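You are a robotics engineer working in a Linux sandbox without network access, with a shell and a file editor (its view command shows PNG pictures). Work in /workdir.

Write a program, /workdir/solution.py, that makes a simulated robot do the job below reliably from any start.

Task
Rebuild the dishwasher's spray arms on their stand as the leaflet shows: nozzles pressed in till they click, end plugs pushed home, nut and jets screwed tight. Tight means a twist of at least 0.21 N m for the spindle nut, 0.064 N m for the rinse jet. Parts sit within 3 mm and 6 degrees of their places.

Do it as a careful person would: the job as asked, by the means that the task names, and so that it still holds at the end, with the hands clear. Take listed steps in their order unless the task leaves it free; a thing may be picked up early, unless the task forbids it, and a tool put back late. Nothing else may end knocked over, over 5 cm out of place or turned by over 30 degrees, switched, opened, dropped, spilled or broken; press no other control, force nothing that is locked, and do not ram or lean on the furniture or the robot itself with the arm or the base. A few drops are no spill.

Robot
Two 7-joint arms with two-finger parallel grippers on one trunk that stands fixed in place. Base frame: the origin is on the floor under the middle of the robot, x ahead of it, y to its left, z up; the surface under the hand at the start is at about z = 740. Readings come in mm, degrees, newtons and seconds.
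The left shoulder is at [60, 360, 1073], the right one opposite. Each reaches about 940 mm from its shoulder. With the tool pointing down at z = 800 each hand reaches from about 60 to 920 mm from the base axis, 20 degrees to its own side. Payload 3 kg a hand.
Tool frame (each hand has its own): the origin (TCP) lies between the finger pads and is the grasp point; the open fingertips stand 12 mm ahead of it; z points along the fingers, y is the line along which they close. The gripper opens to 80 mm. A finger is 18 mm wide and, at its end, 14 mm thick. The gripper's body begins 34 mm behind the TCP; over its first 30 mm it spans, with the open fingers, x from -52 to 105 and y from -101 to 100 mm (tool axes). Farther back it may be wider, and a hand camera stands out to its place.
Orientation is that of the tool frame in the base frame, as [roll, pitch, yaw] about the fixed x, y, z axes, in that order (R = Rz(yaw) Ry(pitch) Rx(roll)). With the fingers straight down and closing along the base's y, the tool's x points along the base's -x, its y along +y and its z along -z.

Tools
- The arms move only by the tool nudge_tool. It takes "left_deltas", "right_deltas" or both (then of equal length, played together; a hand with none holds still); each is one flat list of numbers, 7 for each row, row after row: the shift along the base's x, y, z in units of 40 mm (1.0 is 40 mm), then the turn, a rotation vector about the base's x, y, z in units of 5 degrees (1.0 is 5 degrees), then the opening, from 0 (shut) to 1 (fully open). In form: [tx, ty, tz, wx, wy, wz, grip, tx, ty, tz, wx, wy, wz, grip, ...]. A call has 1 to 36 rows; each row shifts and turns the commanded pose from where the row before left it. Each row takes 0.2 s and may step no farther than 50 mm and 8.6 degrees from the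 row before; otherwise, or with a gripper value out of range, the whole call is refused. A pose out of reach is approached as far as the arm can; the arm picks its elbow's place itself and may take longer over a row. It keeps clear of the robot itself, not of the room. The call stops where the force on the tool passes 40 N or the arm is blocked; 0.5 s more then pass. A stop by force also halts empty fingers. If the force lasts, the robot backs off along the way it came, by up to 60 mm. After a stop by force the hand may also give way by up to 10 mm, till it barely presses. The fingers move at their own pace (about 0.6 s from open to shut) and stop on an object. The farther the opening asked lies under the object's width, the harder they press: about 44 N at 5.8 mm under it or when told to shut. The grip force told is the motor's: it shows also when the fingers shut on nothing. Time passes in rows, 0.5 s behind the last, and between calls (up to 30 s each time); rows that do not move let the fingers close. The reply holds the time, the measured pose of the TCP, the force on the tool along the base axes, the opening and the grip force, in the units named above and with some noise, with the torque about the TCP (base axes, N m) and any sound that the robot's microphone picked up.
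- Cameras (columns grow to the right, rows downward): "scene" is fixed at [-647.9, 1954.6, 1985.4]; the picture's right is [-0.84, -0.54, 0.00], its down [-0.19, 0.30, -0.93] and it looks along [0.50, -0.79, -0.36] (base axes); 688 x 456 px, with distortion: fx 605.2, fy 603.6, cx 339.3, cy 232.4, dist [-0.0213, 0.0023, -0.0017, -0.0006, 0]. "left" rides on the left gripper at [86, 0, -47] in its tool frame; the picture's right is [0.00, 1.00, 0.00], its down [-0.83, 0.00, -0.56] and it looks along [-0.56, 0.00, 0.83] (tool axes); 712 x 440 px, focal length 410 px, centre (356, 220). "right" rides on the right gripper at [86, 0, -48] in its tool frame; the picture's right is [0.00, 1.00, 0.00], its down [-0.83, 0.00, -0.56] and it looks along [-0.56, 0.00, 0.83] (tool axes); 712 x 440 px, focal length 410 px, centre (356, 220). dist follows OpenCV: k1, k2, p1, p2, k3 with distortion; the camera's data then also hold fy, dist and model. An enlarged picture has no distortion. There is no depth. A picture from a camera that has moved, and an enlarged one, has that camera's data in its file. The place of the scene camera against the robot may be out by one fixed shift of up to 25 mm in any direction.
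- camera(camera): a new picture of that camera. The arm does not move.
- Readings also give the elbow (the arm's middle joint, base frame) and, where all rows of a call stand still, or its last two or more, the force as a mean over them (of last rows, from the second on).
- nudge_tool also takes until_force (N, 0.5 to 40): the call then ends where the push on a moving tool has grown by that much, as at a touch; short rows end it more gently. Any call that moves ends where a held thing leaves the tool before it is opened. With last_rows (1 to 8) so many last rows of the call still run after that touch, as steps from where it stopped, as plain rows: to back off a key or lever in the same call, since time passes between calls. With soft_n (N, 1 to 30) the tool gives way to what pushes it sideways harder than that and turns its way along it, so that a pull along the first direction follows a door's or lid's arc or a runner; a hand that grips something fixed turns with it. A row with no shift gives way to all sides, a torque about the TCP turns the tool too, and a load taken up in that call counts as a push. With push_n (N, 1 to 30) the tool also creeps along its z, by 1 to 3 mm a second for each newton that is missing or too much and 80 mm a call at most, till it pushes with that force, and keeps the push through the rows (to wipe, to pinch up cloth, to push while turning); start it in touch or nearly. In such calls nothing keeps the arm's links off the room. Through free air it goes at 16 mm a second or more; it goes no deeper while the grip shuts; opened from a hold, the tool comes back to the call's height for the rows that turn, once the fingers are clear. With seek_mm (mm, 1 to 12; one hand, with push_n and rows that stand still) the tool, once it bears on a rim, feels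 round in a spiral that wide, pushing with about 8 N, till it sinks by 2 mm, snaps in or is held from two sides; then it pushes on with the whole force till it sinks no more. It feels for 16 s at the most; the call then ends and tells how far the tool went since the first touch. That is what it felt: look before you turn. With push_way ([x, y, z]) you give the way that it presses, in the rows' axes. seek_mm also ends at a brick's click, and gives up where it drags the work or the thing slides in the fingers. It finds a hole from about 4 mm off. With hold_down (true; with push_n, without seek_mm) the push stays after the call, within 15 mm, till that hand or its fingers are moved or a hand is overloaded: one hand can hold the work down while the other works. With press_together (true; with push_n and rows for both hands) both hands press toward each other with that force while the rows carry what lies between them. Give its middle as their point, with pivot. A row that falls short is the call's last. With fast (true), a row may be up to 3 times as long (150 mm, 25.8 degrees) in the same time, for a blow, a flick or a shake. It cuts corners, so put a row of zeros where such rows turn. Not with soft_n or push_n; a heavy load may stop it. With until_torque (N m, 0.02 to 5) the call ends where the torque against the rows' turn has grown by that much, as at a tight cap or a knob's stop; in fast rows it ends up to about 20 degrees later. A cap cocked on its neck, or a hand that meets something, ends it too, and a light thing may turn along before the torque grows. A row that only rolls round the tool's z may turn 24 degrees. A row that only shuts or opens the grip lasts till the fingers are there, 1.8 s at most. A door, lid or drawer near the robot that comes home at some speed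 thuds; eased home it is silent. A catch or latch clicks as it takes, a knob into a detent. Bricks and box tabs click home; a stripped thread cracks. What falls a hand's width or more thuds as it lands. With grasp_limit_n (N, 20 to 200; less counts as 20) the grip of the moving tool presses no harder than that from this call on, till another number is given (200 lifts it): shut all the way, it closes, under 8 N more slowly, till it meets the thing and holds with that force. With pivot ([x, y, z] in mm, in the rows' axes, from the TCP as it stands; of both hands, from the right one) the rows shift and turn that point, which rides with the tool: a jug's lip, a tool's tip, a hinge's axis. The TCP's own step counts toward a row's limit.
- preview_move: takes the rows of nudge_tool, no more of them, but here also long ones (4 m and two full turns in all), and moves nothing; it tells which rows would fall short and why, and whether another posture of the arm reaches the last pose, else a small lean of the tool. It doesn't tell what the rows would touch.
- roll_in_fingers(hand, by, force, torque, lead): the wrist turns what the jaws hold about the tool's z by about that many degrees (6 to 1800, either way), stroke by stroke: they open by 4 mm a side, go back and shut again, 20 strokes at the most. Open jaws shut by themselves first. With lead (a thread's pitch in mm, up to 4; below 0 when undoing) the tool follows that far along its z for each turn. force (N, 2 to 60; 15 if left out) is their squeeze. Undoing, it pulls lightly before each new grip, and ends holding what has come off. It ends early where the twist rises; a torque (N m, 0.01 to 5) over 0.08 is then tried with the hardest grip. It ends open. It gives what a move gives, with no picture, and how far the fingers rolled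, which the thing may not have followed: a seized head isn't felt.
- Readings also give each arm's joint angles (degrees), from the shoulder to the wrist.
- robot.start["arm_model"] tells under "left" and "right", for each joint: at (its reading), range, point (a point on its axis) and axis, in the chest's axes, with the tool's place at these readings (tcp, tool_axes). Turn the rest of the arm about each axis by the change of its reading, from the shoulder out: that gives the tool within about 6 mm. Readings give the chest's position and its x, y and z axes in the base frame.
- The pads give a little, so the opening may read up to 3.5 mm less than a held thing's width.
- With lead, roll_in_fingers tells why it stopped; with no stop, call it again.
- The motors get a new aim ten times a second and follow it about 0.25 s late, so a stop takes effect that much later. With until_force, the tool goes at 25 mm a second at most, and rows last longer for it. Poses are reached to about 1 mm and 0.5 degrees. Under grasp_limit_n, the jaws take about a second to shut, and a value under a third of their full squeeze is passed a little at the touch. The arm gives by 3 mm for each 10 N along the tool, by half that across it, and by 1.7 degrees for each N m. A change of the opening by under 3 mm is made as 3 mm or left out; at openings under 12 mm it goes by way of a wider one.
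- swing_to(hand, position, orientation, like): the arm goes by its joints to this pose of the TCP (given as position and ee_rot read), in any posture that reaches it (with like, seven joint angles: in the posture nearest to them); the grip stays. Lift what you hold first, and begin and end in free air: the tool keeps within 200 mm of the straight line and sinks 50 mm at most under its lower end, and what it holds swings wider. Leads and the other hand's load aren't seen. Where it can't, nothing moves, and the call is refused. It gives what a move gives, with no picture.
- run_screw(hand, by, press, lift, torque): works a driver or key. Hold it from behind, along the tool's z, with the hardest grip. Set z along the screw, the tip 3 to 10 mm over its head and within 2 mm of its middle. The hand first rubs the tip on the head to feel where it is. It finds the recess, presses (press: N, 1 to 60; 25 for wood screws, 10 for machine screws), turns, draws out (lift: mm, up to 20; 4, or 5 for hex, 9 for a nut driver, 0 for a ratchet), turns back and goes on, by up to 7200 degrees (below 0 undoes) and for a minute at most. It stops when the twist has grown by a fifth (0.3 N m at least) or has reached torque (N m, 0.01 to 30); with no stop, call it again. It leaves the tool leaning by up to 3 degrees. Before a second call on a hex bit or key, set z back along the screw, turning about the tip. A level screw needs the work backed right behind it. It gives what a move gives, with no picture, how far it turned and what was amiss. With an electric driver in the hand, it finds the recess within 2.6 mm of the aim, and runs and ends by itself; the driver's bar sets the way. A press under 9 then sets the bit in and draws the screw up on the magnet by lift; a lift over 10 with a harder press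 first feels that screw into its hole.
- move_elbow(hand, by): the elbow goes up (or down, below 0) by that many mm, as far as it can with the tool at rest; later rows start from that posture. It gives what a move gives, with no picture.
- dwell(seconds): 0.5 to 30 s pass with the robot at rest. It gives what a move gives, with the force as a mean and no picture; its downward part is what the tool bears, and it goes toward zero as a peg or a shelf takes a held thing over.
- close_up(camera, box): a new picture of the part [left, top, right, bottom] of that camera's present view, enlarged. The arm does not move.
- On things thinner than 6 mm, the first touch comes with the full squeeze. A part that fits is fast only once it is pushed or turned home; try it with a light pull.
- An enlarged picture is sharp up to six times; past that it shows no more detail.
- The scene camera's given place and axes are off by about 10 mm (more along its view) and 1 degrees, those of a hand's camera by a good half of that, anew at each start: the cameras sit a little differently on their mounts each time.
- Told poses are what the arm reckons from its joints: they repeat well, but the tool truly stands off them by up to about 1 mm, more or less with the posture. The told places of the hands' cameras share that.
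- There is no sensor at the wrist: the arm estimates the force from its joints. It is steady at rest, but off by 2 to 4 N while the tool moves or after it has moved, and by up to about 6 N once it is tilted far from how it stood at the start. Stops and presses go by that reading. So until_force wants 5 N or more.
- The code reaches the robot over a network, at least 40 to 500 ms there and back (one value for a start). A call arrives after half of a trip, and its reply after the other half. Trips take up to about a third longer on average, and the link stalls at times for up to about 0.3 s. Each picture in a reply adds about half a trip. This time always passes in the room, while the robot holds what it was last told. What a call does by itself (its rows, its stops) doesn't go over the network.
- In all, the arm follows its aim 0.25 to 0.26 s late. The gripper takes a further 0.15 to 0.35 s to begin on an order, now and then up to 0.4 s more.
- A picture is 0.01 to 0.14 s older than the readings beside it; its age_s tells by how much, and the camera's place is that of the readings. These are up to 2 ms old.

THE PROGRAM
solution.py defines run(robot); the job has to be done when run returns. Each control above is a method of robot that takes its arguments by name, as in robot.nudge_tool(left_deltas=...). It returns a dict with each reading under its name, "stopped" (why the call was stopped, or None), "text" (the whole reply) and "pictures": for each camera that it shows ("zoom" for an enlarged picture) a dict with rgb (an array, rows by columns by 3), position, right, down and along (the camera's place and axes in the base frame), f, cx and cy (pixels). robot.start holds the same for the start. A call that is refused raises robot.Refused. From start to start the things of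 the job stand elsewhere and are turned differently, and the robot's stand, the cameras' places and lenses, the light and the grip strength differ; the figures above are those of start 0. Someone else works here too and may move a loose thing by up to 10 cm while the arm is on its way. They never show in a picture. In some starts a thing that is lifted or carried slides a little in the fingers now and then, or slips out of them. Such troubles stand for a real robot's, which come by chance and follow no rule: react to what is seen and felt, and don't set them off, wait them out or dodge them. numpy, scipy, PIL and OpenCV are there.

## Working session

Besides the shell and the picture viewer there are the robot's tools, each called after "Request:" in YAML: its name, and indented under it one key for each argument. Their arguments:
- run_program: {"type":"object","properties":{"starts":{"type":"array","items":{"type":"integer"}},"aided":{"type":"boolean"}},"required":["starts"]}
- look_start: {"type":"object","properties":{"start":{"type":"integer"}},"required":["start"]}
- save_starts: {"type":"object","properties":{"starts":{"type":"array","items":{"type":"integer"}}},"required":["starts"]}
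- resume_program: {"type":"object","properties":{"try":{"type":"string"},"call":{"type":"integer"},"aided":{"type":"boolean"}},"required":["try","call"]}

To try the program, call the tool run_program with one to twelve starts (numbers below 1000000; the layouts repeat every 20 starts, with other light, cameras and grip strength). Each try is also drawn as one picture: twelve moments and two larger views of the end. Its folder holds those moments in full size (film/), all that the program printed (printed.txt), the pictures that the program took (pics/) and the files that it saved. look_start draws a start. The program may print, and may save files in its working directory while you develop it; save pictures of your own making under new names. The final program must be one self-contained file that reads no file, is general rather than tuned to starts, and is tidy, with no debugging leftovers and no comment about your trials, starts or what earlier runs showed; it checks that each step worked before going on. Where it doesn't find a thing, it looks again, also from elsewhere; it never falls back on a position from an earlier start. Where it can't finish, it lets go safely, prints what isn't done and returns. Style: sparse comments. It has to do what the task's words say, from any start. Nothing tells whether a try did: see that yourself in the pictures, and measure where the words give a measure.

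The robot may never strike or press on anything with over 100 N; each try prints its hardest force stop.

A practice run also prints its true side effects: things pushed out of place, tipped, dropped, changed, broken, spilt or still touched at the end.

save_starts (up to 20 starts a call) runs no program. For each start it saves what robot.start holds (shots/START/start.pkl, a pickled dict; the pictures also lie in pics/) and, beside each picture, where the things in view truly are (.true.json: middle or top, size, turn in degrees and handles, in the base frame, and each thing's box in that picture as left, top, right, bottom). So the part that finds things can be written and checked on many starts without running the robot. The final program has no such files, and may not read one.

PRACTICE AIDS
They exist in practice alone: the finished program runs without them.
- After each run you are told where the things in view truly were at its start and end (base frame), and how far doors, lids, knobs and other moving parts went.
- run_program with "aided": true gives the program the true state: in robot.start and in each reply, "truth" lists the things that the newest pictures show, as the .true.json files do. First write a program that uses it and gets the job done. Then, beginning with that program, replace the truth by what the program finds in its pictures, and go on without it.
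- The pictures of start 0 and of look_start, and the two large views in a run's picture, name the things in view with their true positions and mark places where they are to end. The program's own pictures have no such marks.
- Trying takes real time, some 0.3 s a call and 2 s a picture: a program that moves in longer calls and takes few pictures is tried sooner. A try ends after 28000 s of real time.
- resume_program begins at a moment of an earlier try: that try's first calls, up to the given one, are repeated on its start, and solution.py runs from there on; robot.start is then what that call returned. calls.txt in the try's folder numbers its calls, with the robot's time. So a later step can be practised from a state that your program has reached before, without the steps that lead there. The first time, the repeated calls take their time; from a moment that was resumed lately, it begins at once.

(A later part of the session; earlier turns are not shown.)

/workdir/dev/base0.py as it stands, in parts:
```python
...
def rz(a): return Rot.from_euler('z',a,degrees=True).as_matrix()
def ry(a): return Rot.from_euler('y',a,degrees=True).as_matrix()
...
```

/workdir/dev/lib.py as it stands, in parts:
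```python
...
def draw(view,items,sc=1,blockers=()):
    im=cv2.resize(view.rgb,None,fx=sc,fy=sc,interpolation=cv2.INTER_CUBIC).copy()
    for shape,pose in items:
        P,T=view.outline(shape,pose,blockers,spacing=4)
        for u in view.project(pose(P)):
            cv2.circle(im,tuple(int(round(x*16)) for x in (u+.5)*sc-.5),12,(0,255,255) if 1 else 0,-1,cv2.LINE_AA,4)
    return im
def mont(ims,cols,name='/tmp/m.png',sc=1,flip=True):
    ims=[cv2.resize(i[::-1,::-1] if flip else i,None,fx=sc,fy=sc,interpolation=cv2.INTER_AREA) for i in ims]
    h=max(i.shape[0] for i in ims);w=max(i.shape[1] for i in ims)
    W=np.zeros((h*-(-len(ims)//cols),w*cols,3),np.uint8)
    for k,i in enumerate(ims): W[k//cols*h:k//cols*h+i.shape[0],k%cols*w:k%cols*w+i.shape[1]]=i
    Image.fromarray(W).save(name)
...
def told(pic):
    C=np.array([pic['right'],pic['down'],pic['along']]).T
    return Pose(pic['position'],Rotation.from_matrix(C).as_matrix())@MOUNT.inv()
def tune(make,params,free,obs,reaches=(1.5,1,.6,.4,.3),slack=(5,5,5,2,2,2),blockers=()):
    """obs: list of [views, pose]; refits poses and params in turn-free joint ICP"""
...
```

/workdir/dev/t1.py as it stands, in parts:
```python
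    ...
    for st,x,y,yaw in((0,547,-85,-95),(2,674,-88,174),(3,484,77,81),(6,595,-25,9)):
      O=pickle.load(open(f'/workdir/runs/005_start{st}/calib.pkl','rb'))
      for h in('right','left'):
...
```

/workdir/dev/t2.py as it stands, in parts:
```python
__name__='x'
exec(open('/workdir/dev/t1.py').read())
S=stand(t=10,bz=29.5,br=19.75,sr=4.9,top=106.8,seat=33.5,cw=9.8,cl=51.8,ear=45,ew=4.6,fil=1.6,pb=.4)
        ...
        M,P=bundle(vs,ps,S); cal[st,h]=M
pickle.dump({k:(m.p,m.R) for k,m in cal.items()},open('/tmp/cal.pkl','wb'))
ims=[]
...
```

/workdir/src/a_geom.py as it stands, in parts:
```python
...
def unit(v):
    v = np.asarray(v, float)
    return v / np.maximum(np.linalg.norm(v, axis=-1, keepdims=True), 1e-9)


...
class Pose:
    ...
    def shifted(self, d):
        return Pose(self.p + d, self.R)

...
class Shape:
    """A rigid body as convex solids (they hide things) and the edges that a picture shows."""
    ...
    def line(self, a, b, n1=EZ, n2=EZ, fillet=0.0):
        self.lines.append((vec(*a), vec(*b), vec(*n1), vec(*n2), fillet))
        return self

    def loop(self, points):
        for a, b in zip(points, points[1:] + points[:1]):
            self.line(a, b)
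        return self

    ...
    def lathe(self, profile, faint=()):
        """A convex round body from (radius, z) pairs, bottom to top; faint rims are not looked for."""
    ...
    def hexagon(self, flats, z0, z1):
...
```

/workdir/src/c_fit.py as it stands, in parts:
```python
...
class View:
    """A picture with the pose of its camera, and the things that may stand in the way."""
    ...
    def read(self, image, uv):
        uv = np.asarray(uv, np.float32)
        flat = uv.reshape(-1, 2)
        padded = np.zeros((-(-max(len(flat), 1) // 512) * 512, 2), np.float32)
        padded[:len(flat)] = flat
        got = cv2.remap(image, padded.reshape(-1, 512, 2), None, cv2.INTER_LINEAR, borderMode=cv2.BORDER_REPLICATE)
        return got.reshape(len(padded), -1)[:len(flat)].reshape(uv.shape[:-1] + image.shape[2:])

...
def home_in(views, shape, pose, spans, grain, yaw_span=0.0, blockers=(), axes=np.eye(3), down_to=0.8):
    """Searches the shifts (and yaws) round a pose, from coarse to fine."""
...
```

View /tmp/m.png

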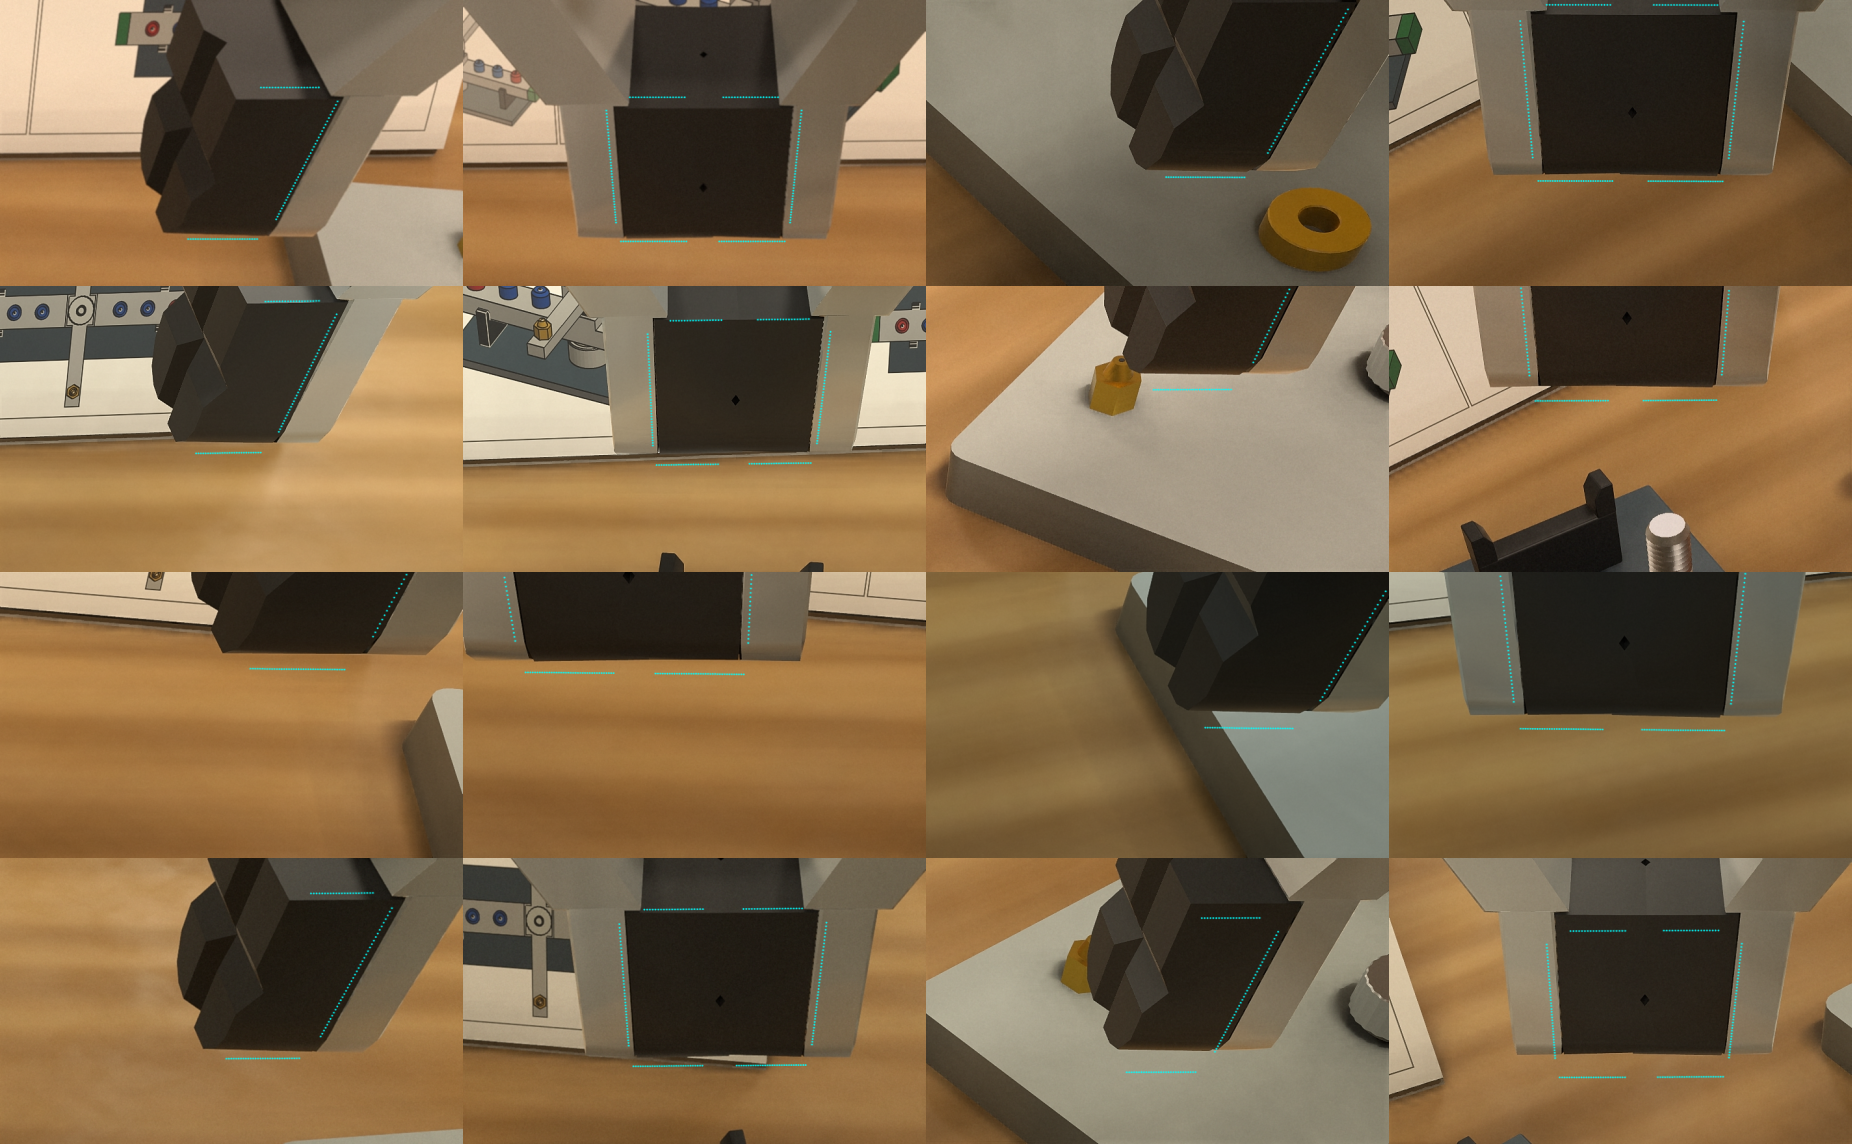

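```bash
cd /workdir; cat > dev/t3.py <<'EOF'
__name__='x'
exec(open('/workdir/dev/t1.py').read())
cal={k:Pose(*v) for k,v in pickle.load(open('/tmp/cal.pkl','rb')).items()}
dz={(0,'right'):-1.12,(0,'left'):-.47,(2,'right'):.3,(2,'left'):.41,(3,'right'):-.19,(3,'left'):.05,(6,'right'):.02,(6,'left'):1.04}
def fingers(w,x0=8.75,z0=-5.5,z1=12,y1=8.3,y2=13,r=3.5):
    s=Shape()
    for k in(-1,1):
        a,b,c=k*(w/2+1.5),k*(w/2+y1),k*(w/2+y2)
        s.line((x0,b,-4),(x0,b,8))
        s.line((x0,c,-3),(x0,c,8))
        s.line((x0,a,z0),(x0,k*(w/2+6),z0))
        s.line((x0-r,a,z1-r),(x0-r,k*(w/2+11),z1-r),EX,EZ,r)
    return s
class Both:
    def __init__(s,**p): s.p=p; s.corners=np.array([[9,50,0.]])
    def edges(s,eye,step): return fingers(CUR[0],**s.p).edges(eye,step)
CUR=[0]
class FV(View):
    def outline(s,*a,**k): CUR[0]=s.w; return View.outline(s,*a,**k)
obs=[]
for (st,h),M in cal.items():
    O=pickle.load(open(f'/workdir/runs/005_start{st}/calib.pkl','rb')); vs=[]
    for o in [o for o in O if o['kind']=='fing' and o['hand']==h]+[o for o in O if o['kind']=='stand' and o['hand']==h][:2]:
        v=FV(o['pic'],Pose(),M.shifted(EZ*dz[st,h])); v.w=o['last'][h+'_width']; vs.append(v)
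    obs.append([vs,Pose()])
par=dict(x0=8.75,z0=-5.5,z1=12,y1=8.3,y2=13,r=3.5)
par=tune(Both,par,['z0','z1','y1','y2'],obs,reaches=(1.2,1,1,.6,.6,.4,.4,.3,.3),slack=(.5,.5,.5,0,0,0))
for k,o in zip(cal,obs): print(k,o[1].p,fit(o[0][3:],Both(**par),Pose(),[2,2,2,0,0,0],1.5)[0].p)
mont([draw(o[0][j],[(Both(**par),o[1])]) for o in obs[::2] for j in (0,2)],4,sc=.65)
EOF
python3 dev/t3.py
```

```text
{'z0': (-6.49, 0.18), 'z1': (10.07, 0.18), 'y1': (8.12, 0.01), 'y2': (12.86, 0.02)}
(0, 'right') [ 2.06  0.04 -0.36] [ 1.95  0.06 -0.37]
(0, 'left') [ 1.82 -0.11  0.36] [ 1.82 -0.11  0.33]
(2, 'right') [ 2.56  0.18 -0.17] [ 2.54  0.11 -0.19]
(2, 'left') [ 2.26 -0.1   0.3 ] [ 2.27 -0.09  0.25]
(3, 'right') [ 1.87 -0.21  0.32] [ 1.88 -0.18  0.26]
(3, 'left') [ 1.85 -0.12  0.24] [ 1.81 -0.05  0.22]
(6, 'right') [ 2.33  0.07 -0.06] [ 2.29  0.01 -0.22]
(6, 'left') [ 2.23 -0.18 -0.81] [ 2.21 -0.23 -0.86]
```

View /tmp/m.png

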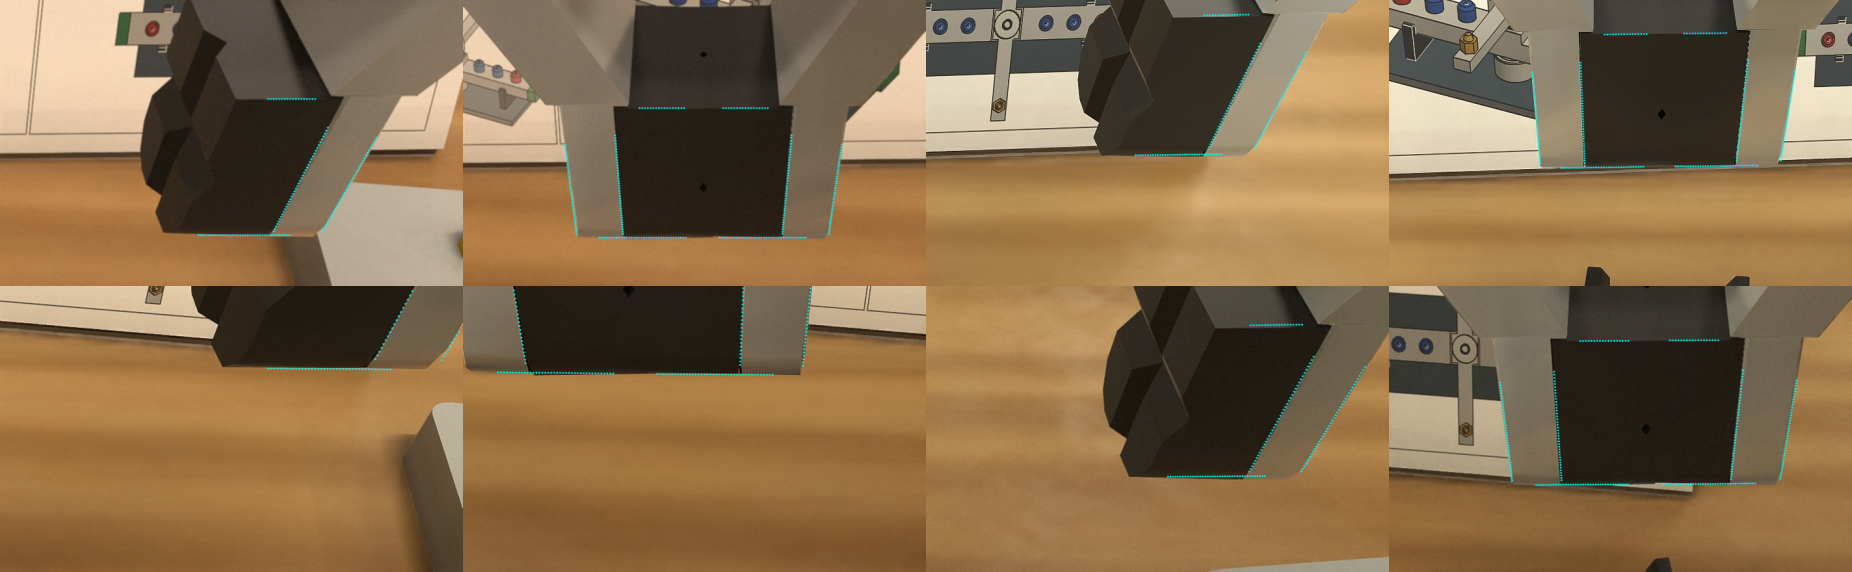

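```bash
cd /workdir; cat > dev/t4.py <<'EOF'
exec(open('/workdir/dev/lib.py').read())
cal={k:Pose(*v) for k,v in pickle.load(open('/tmp/cal.pkl','rb')).items()}
M=cal[0,'right'].shifted(EZ*-1.12)
def tri(obs):
    A=[];b=[]
    for name,w,uv in obs:
        pic=pickle.load(open(f'/workdir/runs/004_start0/{name}.pkl','rb')); v=View(pic,Pose(),M)
        uv=np.array([711.5,439.5])-np.array(uv)/.9   # flipped montage coords
        d=unit(M.R@np.r_[(uv-v.centre)/v.f,1]); Q=np.eye(3)-np.outer(d,d)
        A.append(Q); b.append(Q@(M.p-EY*w/2))
    A=np.vstack(A);b=np.concatenate(b); x=np.linalg.lstsq(A,b,rcond=None)[0]; return x,np.abs(A@x-b).max()
print('front top outer',tri([('fing80a',-80,(474,134)),('fing20a',-19.5,(620,147)),('fing0a',0,(455,147))]))
print('front top inner',tri([('fing80a',-80,(327,138)),('fing20a',-19.5,(481,149))]))
print('back notch',tri([('fing80a',-80,(306,62)),('fing20a',-19.5,(492,74)),('fing0a',0,(339,75))]))
print('front notch',tri([('fing80a',-80,(298,250)),('fing20a',-19.5,(487,258)),('fing0a',0,(338,260))]))
print('tip outer black',tri([('fing80a',-80,(373,325)),('fing20a',-19.5,(583,328)),('fing0a',0,(441,328))]))
for n in ('hand_side_z','hand_front_z'):
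    pic=pickle.load(open(f'/workdir/runs/004_start0/{n}.pkl','rb')); v=View(pic,told(pic),M)
    def hit(uv,y):
        uv=np.array([711.5,439.5])-np.array(uv)/.9; d=v.camera.R@np.r_[(uv-v.centre)/v.f,1]; return v.camera.p+d*(y-v.camera.p[1])/d[1]-[499.6,99.8,1049.2]
    if n=='hand_side_z':
        for nm,uv,y in (('fingL',(350,320),77),('fingR',(398,320),77),('tip',(373,355),77),('cam out',(90,140),88),('cam low',(138,196),88),('cam low far',(150,196),112),('cam top',(140,105),88),('cam in',(186,160),112),('box lo out',(512,201),84),('box lo in',(454,201),84),('box hi',(512,108),84),('bodyL',(316,180),0),('bodyR',(435,180),0),('bodylowL',(322,216),10),('bodylowR',(428,216),10),('brkt',(303,95),100),('brkt2',(170,143),100)): print(nm,hit(uv,y))
    else:
        for nm,uv,y in (('inner L',(348,320),91),('inner R',(400,320),91),('outer L',(311,340),91),('outer R',(438,340),91),('tip',(335,351),91),('padtop',(335,306),91),('knuckleL',(282,255),89),('knuckleR',(467,255),89),('bodyL',(110,200),90),('bodylow',(200,233),85),('boxL',(329,195),48),('boxR',(421,195),48)): print(nm,hit(uv,y))
EOF
python3 dev/t4.py
```

```text
front top outer (array([10.6 , -8.24, -6.91]), np.float64(0.5229127272408896))
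front top inner (array([ 8.79, -0.04, -5.52]), np.float64(0.04182455933744734))
back notch (array([ 0.78, -0.78, -5.98]), np.float64(0.5123035013848818))
front notch (array([10.34, -0.67,  1.93]), np.float64(0.42433092605123357))
tip outer black (array([10.08, -8.45,  8.35]), np.float64(0.4707265865889205))
fingL [ -8.93 -22.8    0.64]
fingR [  8.84 -22.8    0.66]
tip [ -0.4 -22.8 -12.3]
cam out [-108.36  -11.8    68.81]
cam low [-90.02 -11.8   47.49]
cam low far [-90.71  12.2   49.83]
cam top [-89.35 -11.8   82.21]
cam in [-76.18  12.2   64.44]
box lo out [ 52.01 -15.8   45.47]
box lo in [ 30.11 -15.8   45.43]
box hi [ 51.98 -15.8   80.62]
bodyL [-17.39 -99.8   43.78]
bodyR [ 17.62 -99.8   43.84]
bodylowL [-16.09 -89.8   33.96]
bodylowR [ 16.14 -89.8   34.02]
brkt [-28.04   0.2   88.52]
brkt2 [-80.28   0.2   69.52]
inner L [-9.89 -8.8   0.17]
inner R [10.08 -8.8   0.19]
outer L [-24.09  -8.8   -7.53]
outer R [24.69 -8.8  -7.47]
tip [-14.87  -8.8  -11.74]
padtop [-14.9   -8.8    5.54]
knuckleL [-35.1  -10.8   25.02]
knuckleR [ 35.61 -10.8   25.13]
bodyL [-101.09   -9.8    46.03]
bodylow [-65.76 -14.8   33.14]
boxL [-15.46 -51.8   43.98]
boxR [ 15.98 -51.8   44.03]
```

```bash
cd /workdir; cat > dev/t5.py <<'EOF'
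exec(open('/workdir/dev/lib.py').read())
cal={k:Pose(*v) for k,v in pickle.load(open('/tmp/cal.pkl','rb')).items()}
MM={'right':cal[0,'right'].shifted(EZ*-1.12),'left':cal[0,'left'].shifted(EZ*-.47)}
def V(n,h):
    pic=pickle.load(open(f'/workdir/runs/003_start0/{n}.pkl','rb')); return View(pic,told(pic),MM[h])
def sq(s,a,z,b=None):
    b=b or a; return s.loop([(a/2,b/2,z),(-a/2,b/2,z),(-a/2,-b/2,z),(a/2,-b/2,z)])
def bush(R=16,t=4,r=10,c=1.5,b=5.75,h=18,c2=1.5): return Shape().lathe([(R,0),(R,t)]).lathe([(r,t),(r,h-c),(r-c2,h)]).ring(b,h)
def coupling(a=32,b=20,z0=10,z1=20,h=30,bo=5.75,f=1):
    return Shape().box((b,b,z0),0,fillet=f).box((a,a,z1-z0),z0,fillet=f,edges='tb').box((b,b,h-z1),z1,fillet=f,edges='ts').ring(bo,h)
def ring(R=14,h=8,b=5.75): return Shape().lathe([(R,0),(R,h)]).ring(b,h)
def nut(R=15.7,h=16,b=5.5): return Shape().lathe([(R,0),(R,h)]).ring(b,h)
def jet(af=15,h=11,r0=5,r1=3,top=16): return Shape().hexagon(af,0,h).lathe([(r0,h),(r1,top)]).ring(1,top)
def rinse(w=20,z0=0,z1=12,hx=95,hr=4,b=5.9,a=32):
    s=Shape().box((220,w,z1-z0),z0).box((a,a,16),0).ring(b,16)
    for k in(-1,1): s.ring(hr,z1,(k*hx,0))
    return s
def wash(h=18,a=36,so=21,h1=48,h2=82,h3=116,hr=4.4,iw=30,ih=12,top=28):
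    s=Shape().box((290,36,h),0).box((a,36,top-h),h,edges='ts'); sq(s,so,top)
    for k in(-1,1):
        for x in(h1,h2,h3): s.ring(hr,h,(k*x,0))
        s.loop([(k*145,iw/2,h/2+ih/2),(k*145,-iw/2,h/2+ih/2),(k*145,-iw/2,h/2-ih/2),(k*145,iw/2,h/2-ih/2)])
    return s
def plug(c=12,tw=29,tt=11,f=1.5,f2=1.2,h=30): return Shape().box((18,36,c),0,fillet=f).box((tt,tw,h-c+f2),c-f2,fillet=f2,edges='ts')
def nozzle(R=8.5,h=14,c=2.5,rt=5.8,sr=4.2,sl=7,sc=1.2,dot=2): return Shape().lathe([(sr-sc,-sl),(sr,sc-sl),(sr,0)],faint=[1,2]).lathe([(R,0),(R,h-c),(rt,h)],faint=[1]).ring(dot,h)
import inspect
def D(f): return {k:p.default for k,p in inspect.signature(f).parameters.items()}
ims=[]
def go(f,items,fixed=(),slack=(3,3,1,0,0,3),ys=0):
    obs=[]
    for names,h,P in items:
        vs=[V(n,h) for n in names]; S=f()
        P=home_in(vs,S,P,(3,3,0),1,ys,down_to=.5); obs.append([vs,P])
    par=D(f); print(f.__name__)
    par=tune(f,par,[k for k in par if k not in fixed],obs,reaches=(1.5,1.2,1,.8,.6,.4,.3,.3),slack=slack)
    for vs,P in obs:
        print('   ',P.p,round(P.yaw,1))
        for v in vs: ims.append(draw(v,[(f(**par),P)]))
sl=(3,3,.02,0,0,3)
go(bush,[(['bush'],'right',Pose([470,-304,760]))],['h'],sl)
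go(coupling,[(['coupling'],'right',Pose([467,-371,760],rz(-97)))],['h','f'],sl)
go(ring,[(['ring'],'right',Pose([534,-312,760]))],[],sl)
go(nut,[(['nut'],'right',Pose([617,-381,760]))],[],sl)
go(jet,[(['jet'],'right',Pose([696,-391,760],rz(-97)))],[],sl,30)
go(rinse,[(['rinse_hub','rinse_end'],'right',Pose([569,-449,760],rz(-7)))],['z0'],sl)
go(wash,[(['wash_hub','wash_end','left_top'],'left',Pose([595,325,760]))],[],sl)
go(plug,[(['plug','plug2'],'left',Pose([655,211,760],rz(-94)))],['h'],sl)
def lying(c,yaw): R=rz(yaw)@ry(90); return Pose(np.array(c)-R@[0,0,3.5],R)
go(nozzle,[(['nozzle_up'],'left',Pose([595,195,760])),(['nozzle_lying'],'left',lying([426,216,748.5],171)),(['nozzle_lying2'],'left',lying([661,383,748.5],127))],[],(3,3,.3,1,1,3))
mont(ims,4,sc=.7)
EOF
python3 dev/t5.py
```

```text
bush
{'R': (15.97, 0.04), 't': (3.76, 0.11), 'r': (9.59, 0.03), 'c': (1.5, 0.09), 'b': (5.45, 0.07), 'c2': (1.51, 0.05)}
    [ 469.01 -304.55  760.  ] -0.0
coupling
{'a': (32.15, 0.06), 'b': (19.72, 0.06), 'z0': (9.94, 0.12), 'z1': (20.64, 0.09), 'bo': (5.63, 0.06)}
    [ 466.06 -371.44  760.  ] -96.8
ring
{'R': (13.95, 0.04), 'h': (7.21, 0.1), 'b': (5.52, 0.09)}
    [ 534.15 -311.98  760.  ] 0.0
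nut
{'R': (15.85, 0.05), 'h': (14.63, 0.24), 'b': (5.24, 0.08)}
    [ 617.19 -381.85  760.  ] -0.0
jet
{'af': (14.61, 0.07), 'h': (10.93, 0.09), 'r0': (4.96, 0.09), 'r1': (2.96, 0.08), 'top': (15.92, 0.1)}
    [ 695.38 -391.14  760.  ] -96.2
rinse
{'w': (17.99, 0.17), 'z1': (11.94, 0.09), 'hx': (92.01, 0.18), 'hr': (3.93, 0.08), 'b': (5.68, 0.08), 'a': (31.75, 0.05)}
    [ 567.8  -449.52  760.  ] -6.7
wash
{'h': (18.48, 0.07), 'a': (35.77, 0.08), 'so': (20.65, 0.07), 'h1': (48.72, 0.52), 'h2': (82.83, 0.52), 'h3': (115.98, 0.14), 'hr': (4.51, 0.07), 'iw': (30.02, 0.09), 'ih': (11.98, 0.09), 'top': (28.01, 0.07)}
    [596.08 325.43 760.04] -0.0
plug
{'c': (13.63, 0.08), 'tw': (27.71, 0.14), 'tt': (10.39, 0.1), 'f': (2.31, 0.11), 'f2': (-1.39, 0.21)}
    [655.42 210.62 760.01] -91.0
nozzle
{'R': (8.54, 0.03), 'h': (14.29, 0.07), 'c': (3.21, 0.2), 'rt': (5.97, 0.04), 'sr': (4.54, 0.13), 'sl': (7.06, 0.15), 'sc': (1.54, 0.26), 'dot': (2.23, 0.05)}
    [596.02 194.74 760.17] -0.0
    [431.31 215.52 748.3 ] 170.8
    [663.05 377.39 748.58] -53.5
```

View /tmp/m.png

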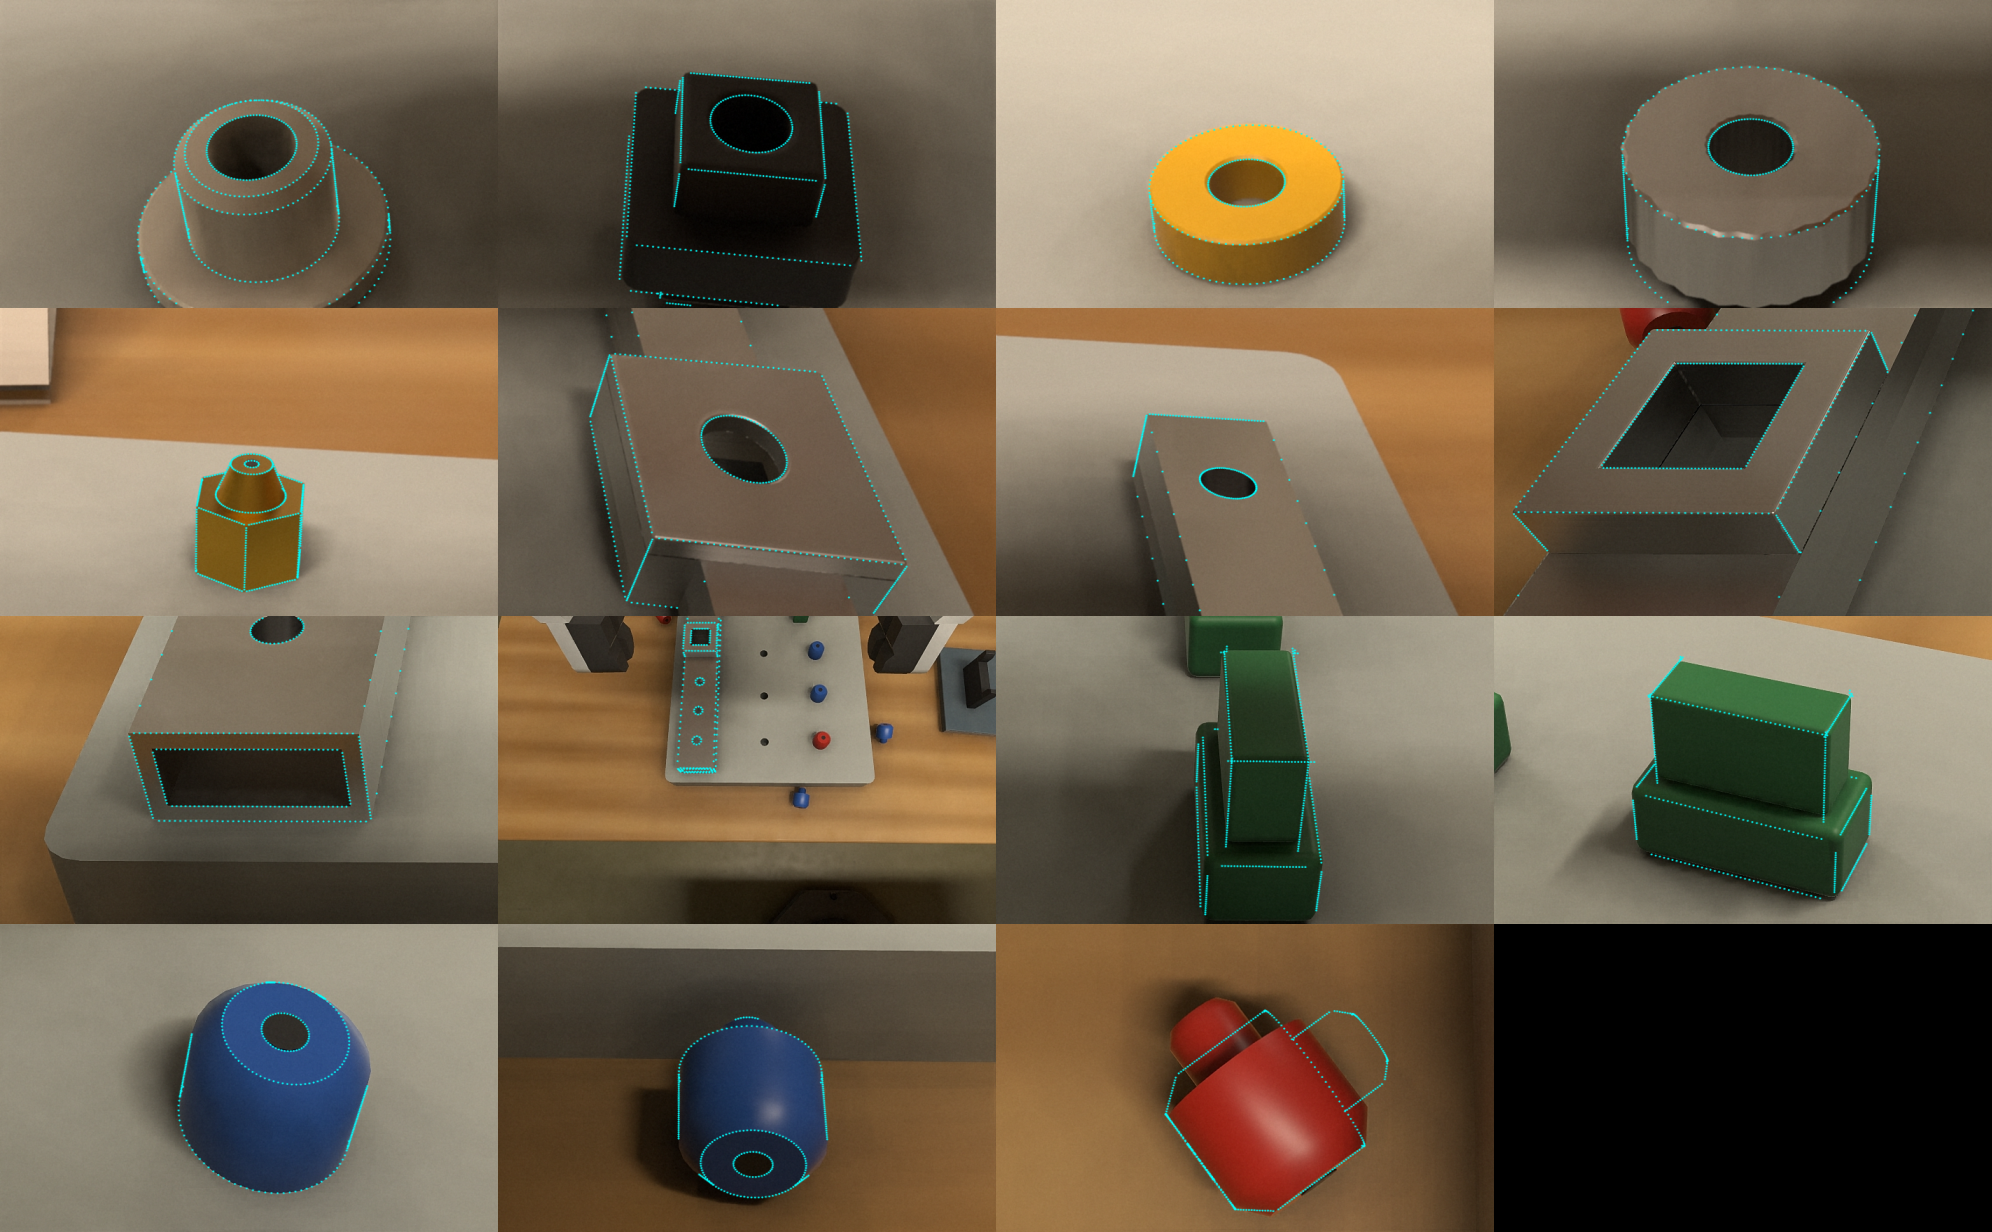

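```bash
cd /workdir; python3 - <<'EOF'
s=open('dev/t5.py').read()
s=s[:s.index('sl=(3,3,.02')]+'''
sl=(3,3,.02,0,0,3)
def plug(c=14,tw=29,tt=11,f=1.6,f2=1.2,h=30): return Shape().box((18,36,c),0,fillet=f).box((tt,tw,h-c+f2),c-f2,fillet=f2,edges='ts')
go(plug,[(['plug'],'left',Pose([655.4,210.6,760],rz(-90))),(['plug2'],'left',Pose([655.4,210.6,760],rz(-90)))],['f','f2'],(3,3,1,0,0,3))
def nozzle(R=8.5,h=14,c=3,rt=6,sr=4.2,sl=7,sc=1.2,sz=1.2,dot=2.2): return Shape().lathe([(sr-sc,-sl),(sr,sz-sl),(sr,0)],faint=[1,2]).lathe([(R,0),(R,h-c),(rt,h)]).ring(dot,h+.2)
def lying(c,yaw): R=rz(yaw)@ry(90); return Pose(np.array(c)-R@[0,0,3.5],R)
go(nozzle,[(['nozzle_up'],'left',Pose([595,195,760])),(['nozzle_lying'],'left',lying([427,216,748.5],171)),(['nozzle_lying2'],'left',lying([661,383,748.5],-143))],['R'],(3,3,1,1,1,3),10)
mont(ims,3,sc=.9)
'''
open('dev/t5b.py','w').write(s)
EOF
python3 dev/t5b.py
```

```text
plug
{'c': (15.08, 0.09), 'tw': (29.71, 0.1), 'tt': (11.56, 0.06), 'h': (30.06, 0.1)}
    [656.24 210.9  760.37] -90.5
    [655.92 209.02 759.55] -89.2
nozzle
{'h': (14.11, 0.07), 'c': (2.91, 0.06), 'rt': (6.02, 0.04), 'sr': (4.18, 0.06), 'sl': (7.0, 0.1), 'sc': (1.39, 0.14), 'sz': (1.57, 0.35), 'dot': (2.2, 0.06)}
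    [595.79 194.82 760.3 ] -0.0
    [430.89 215.71 748.91] -9.1
    [664.13 385.48 747.92] 36.9
```

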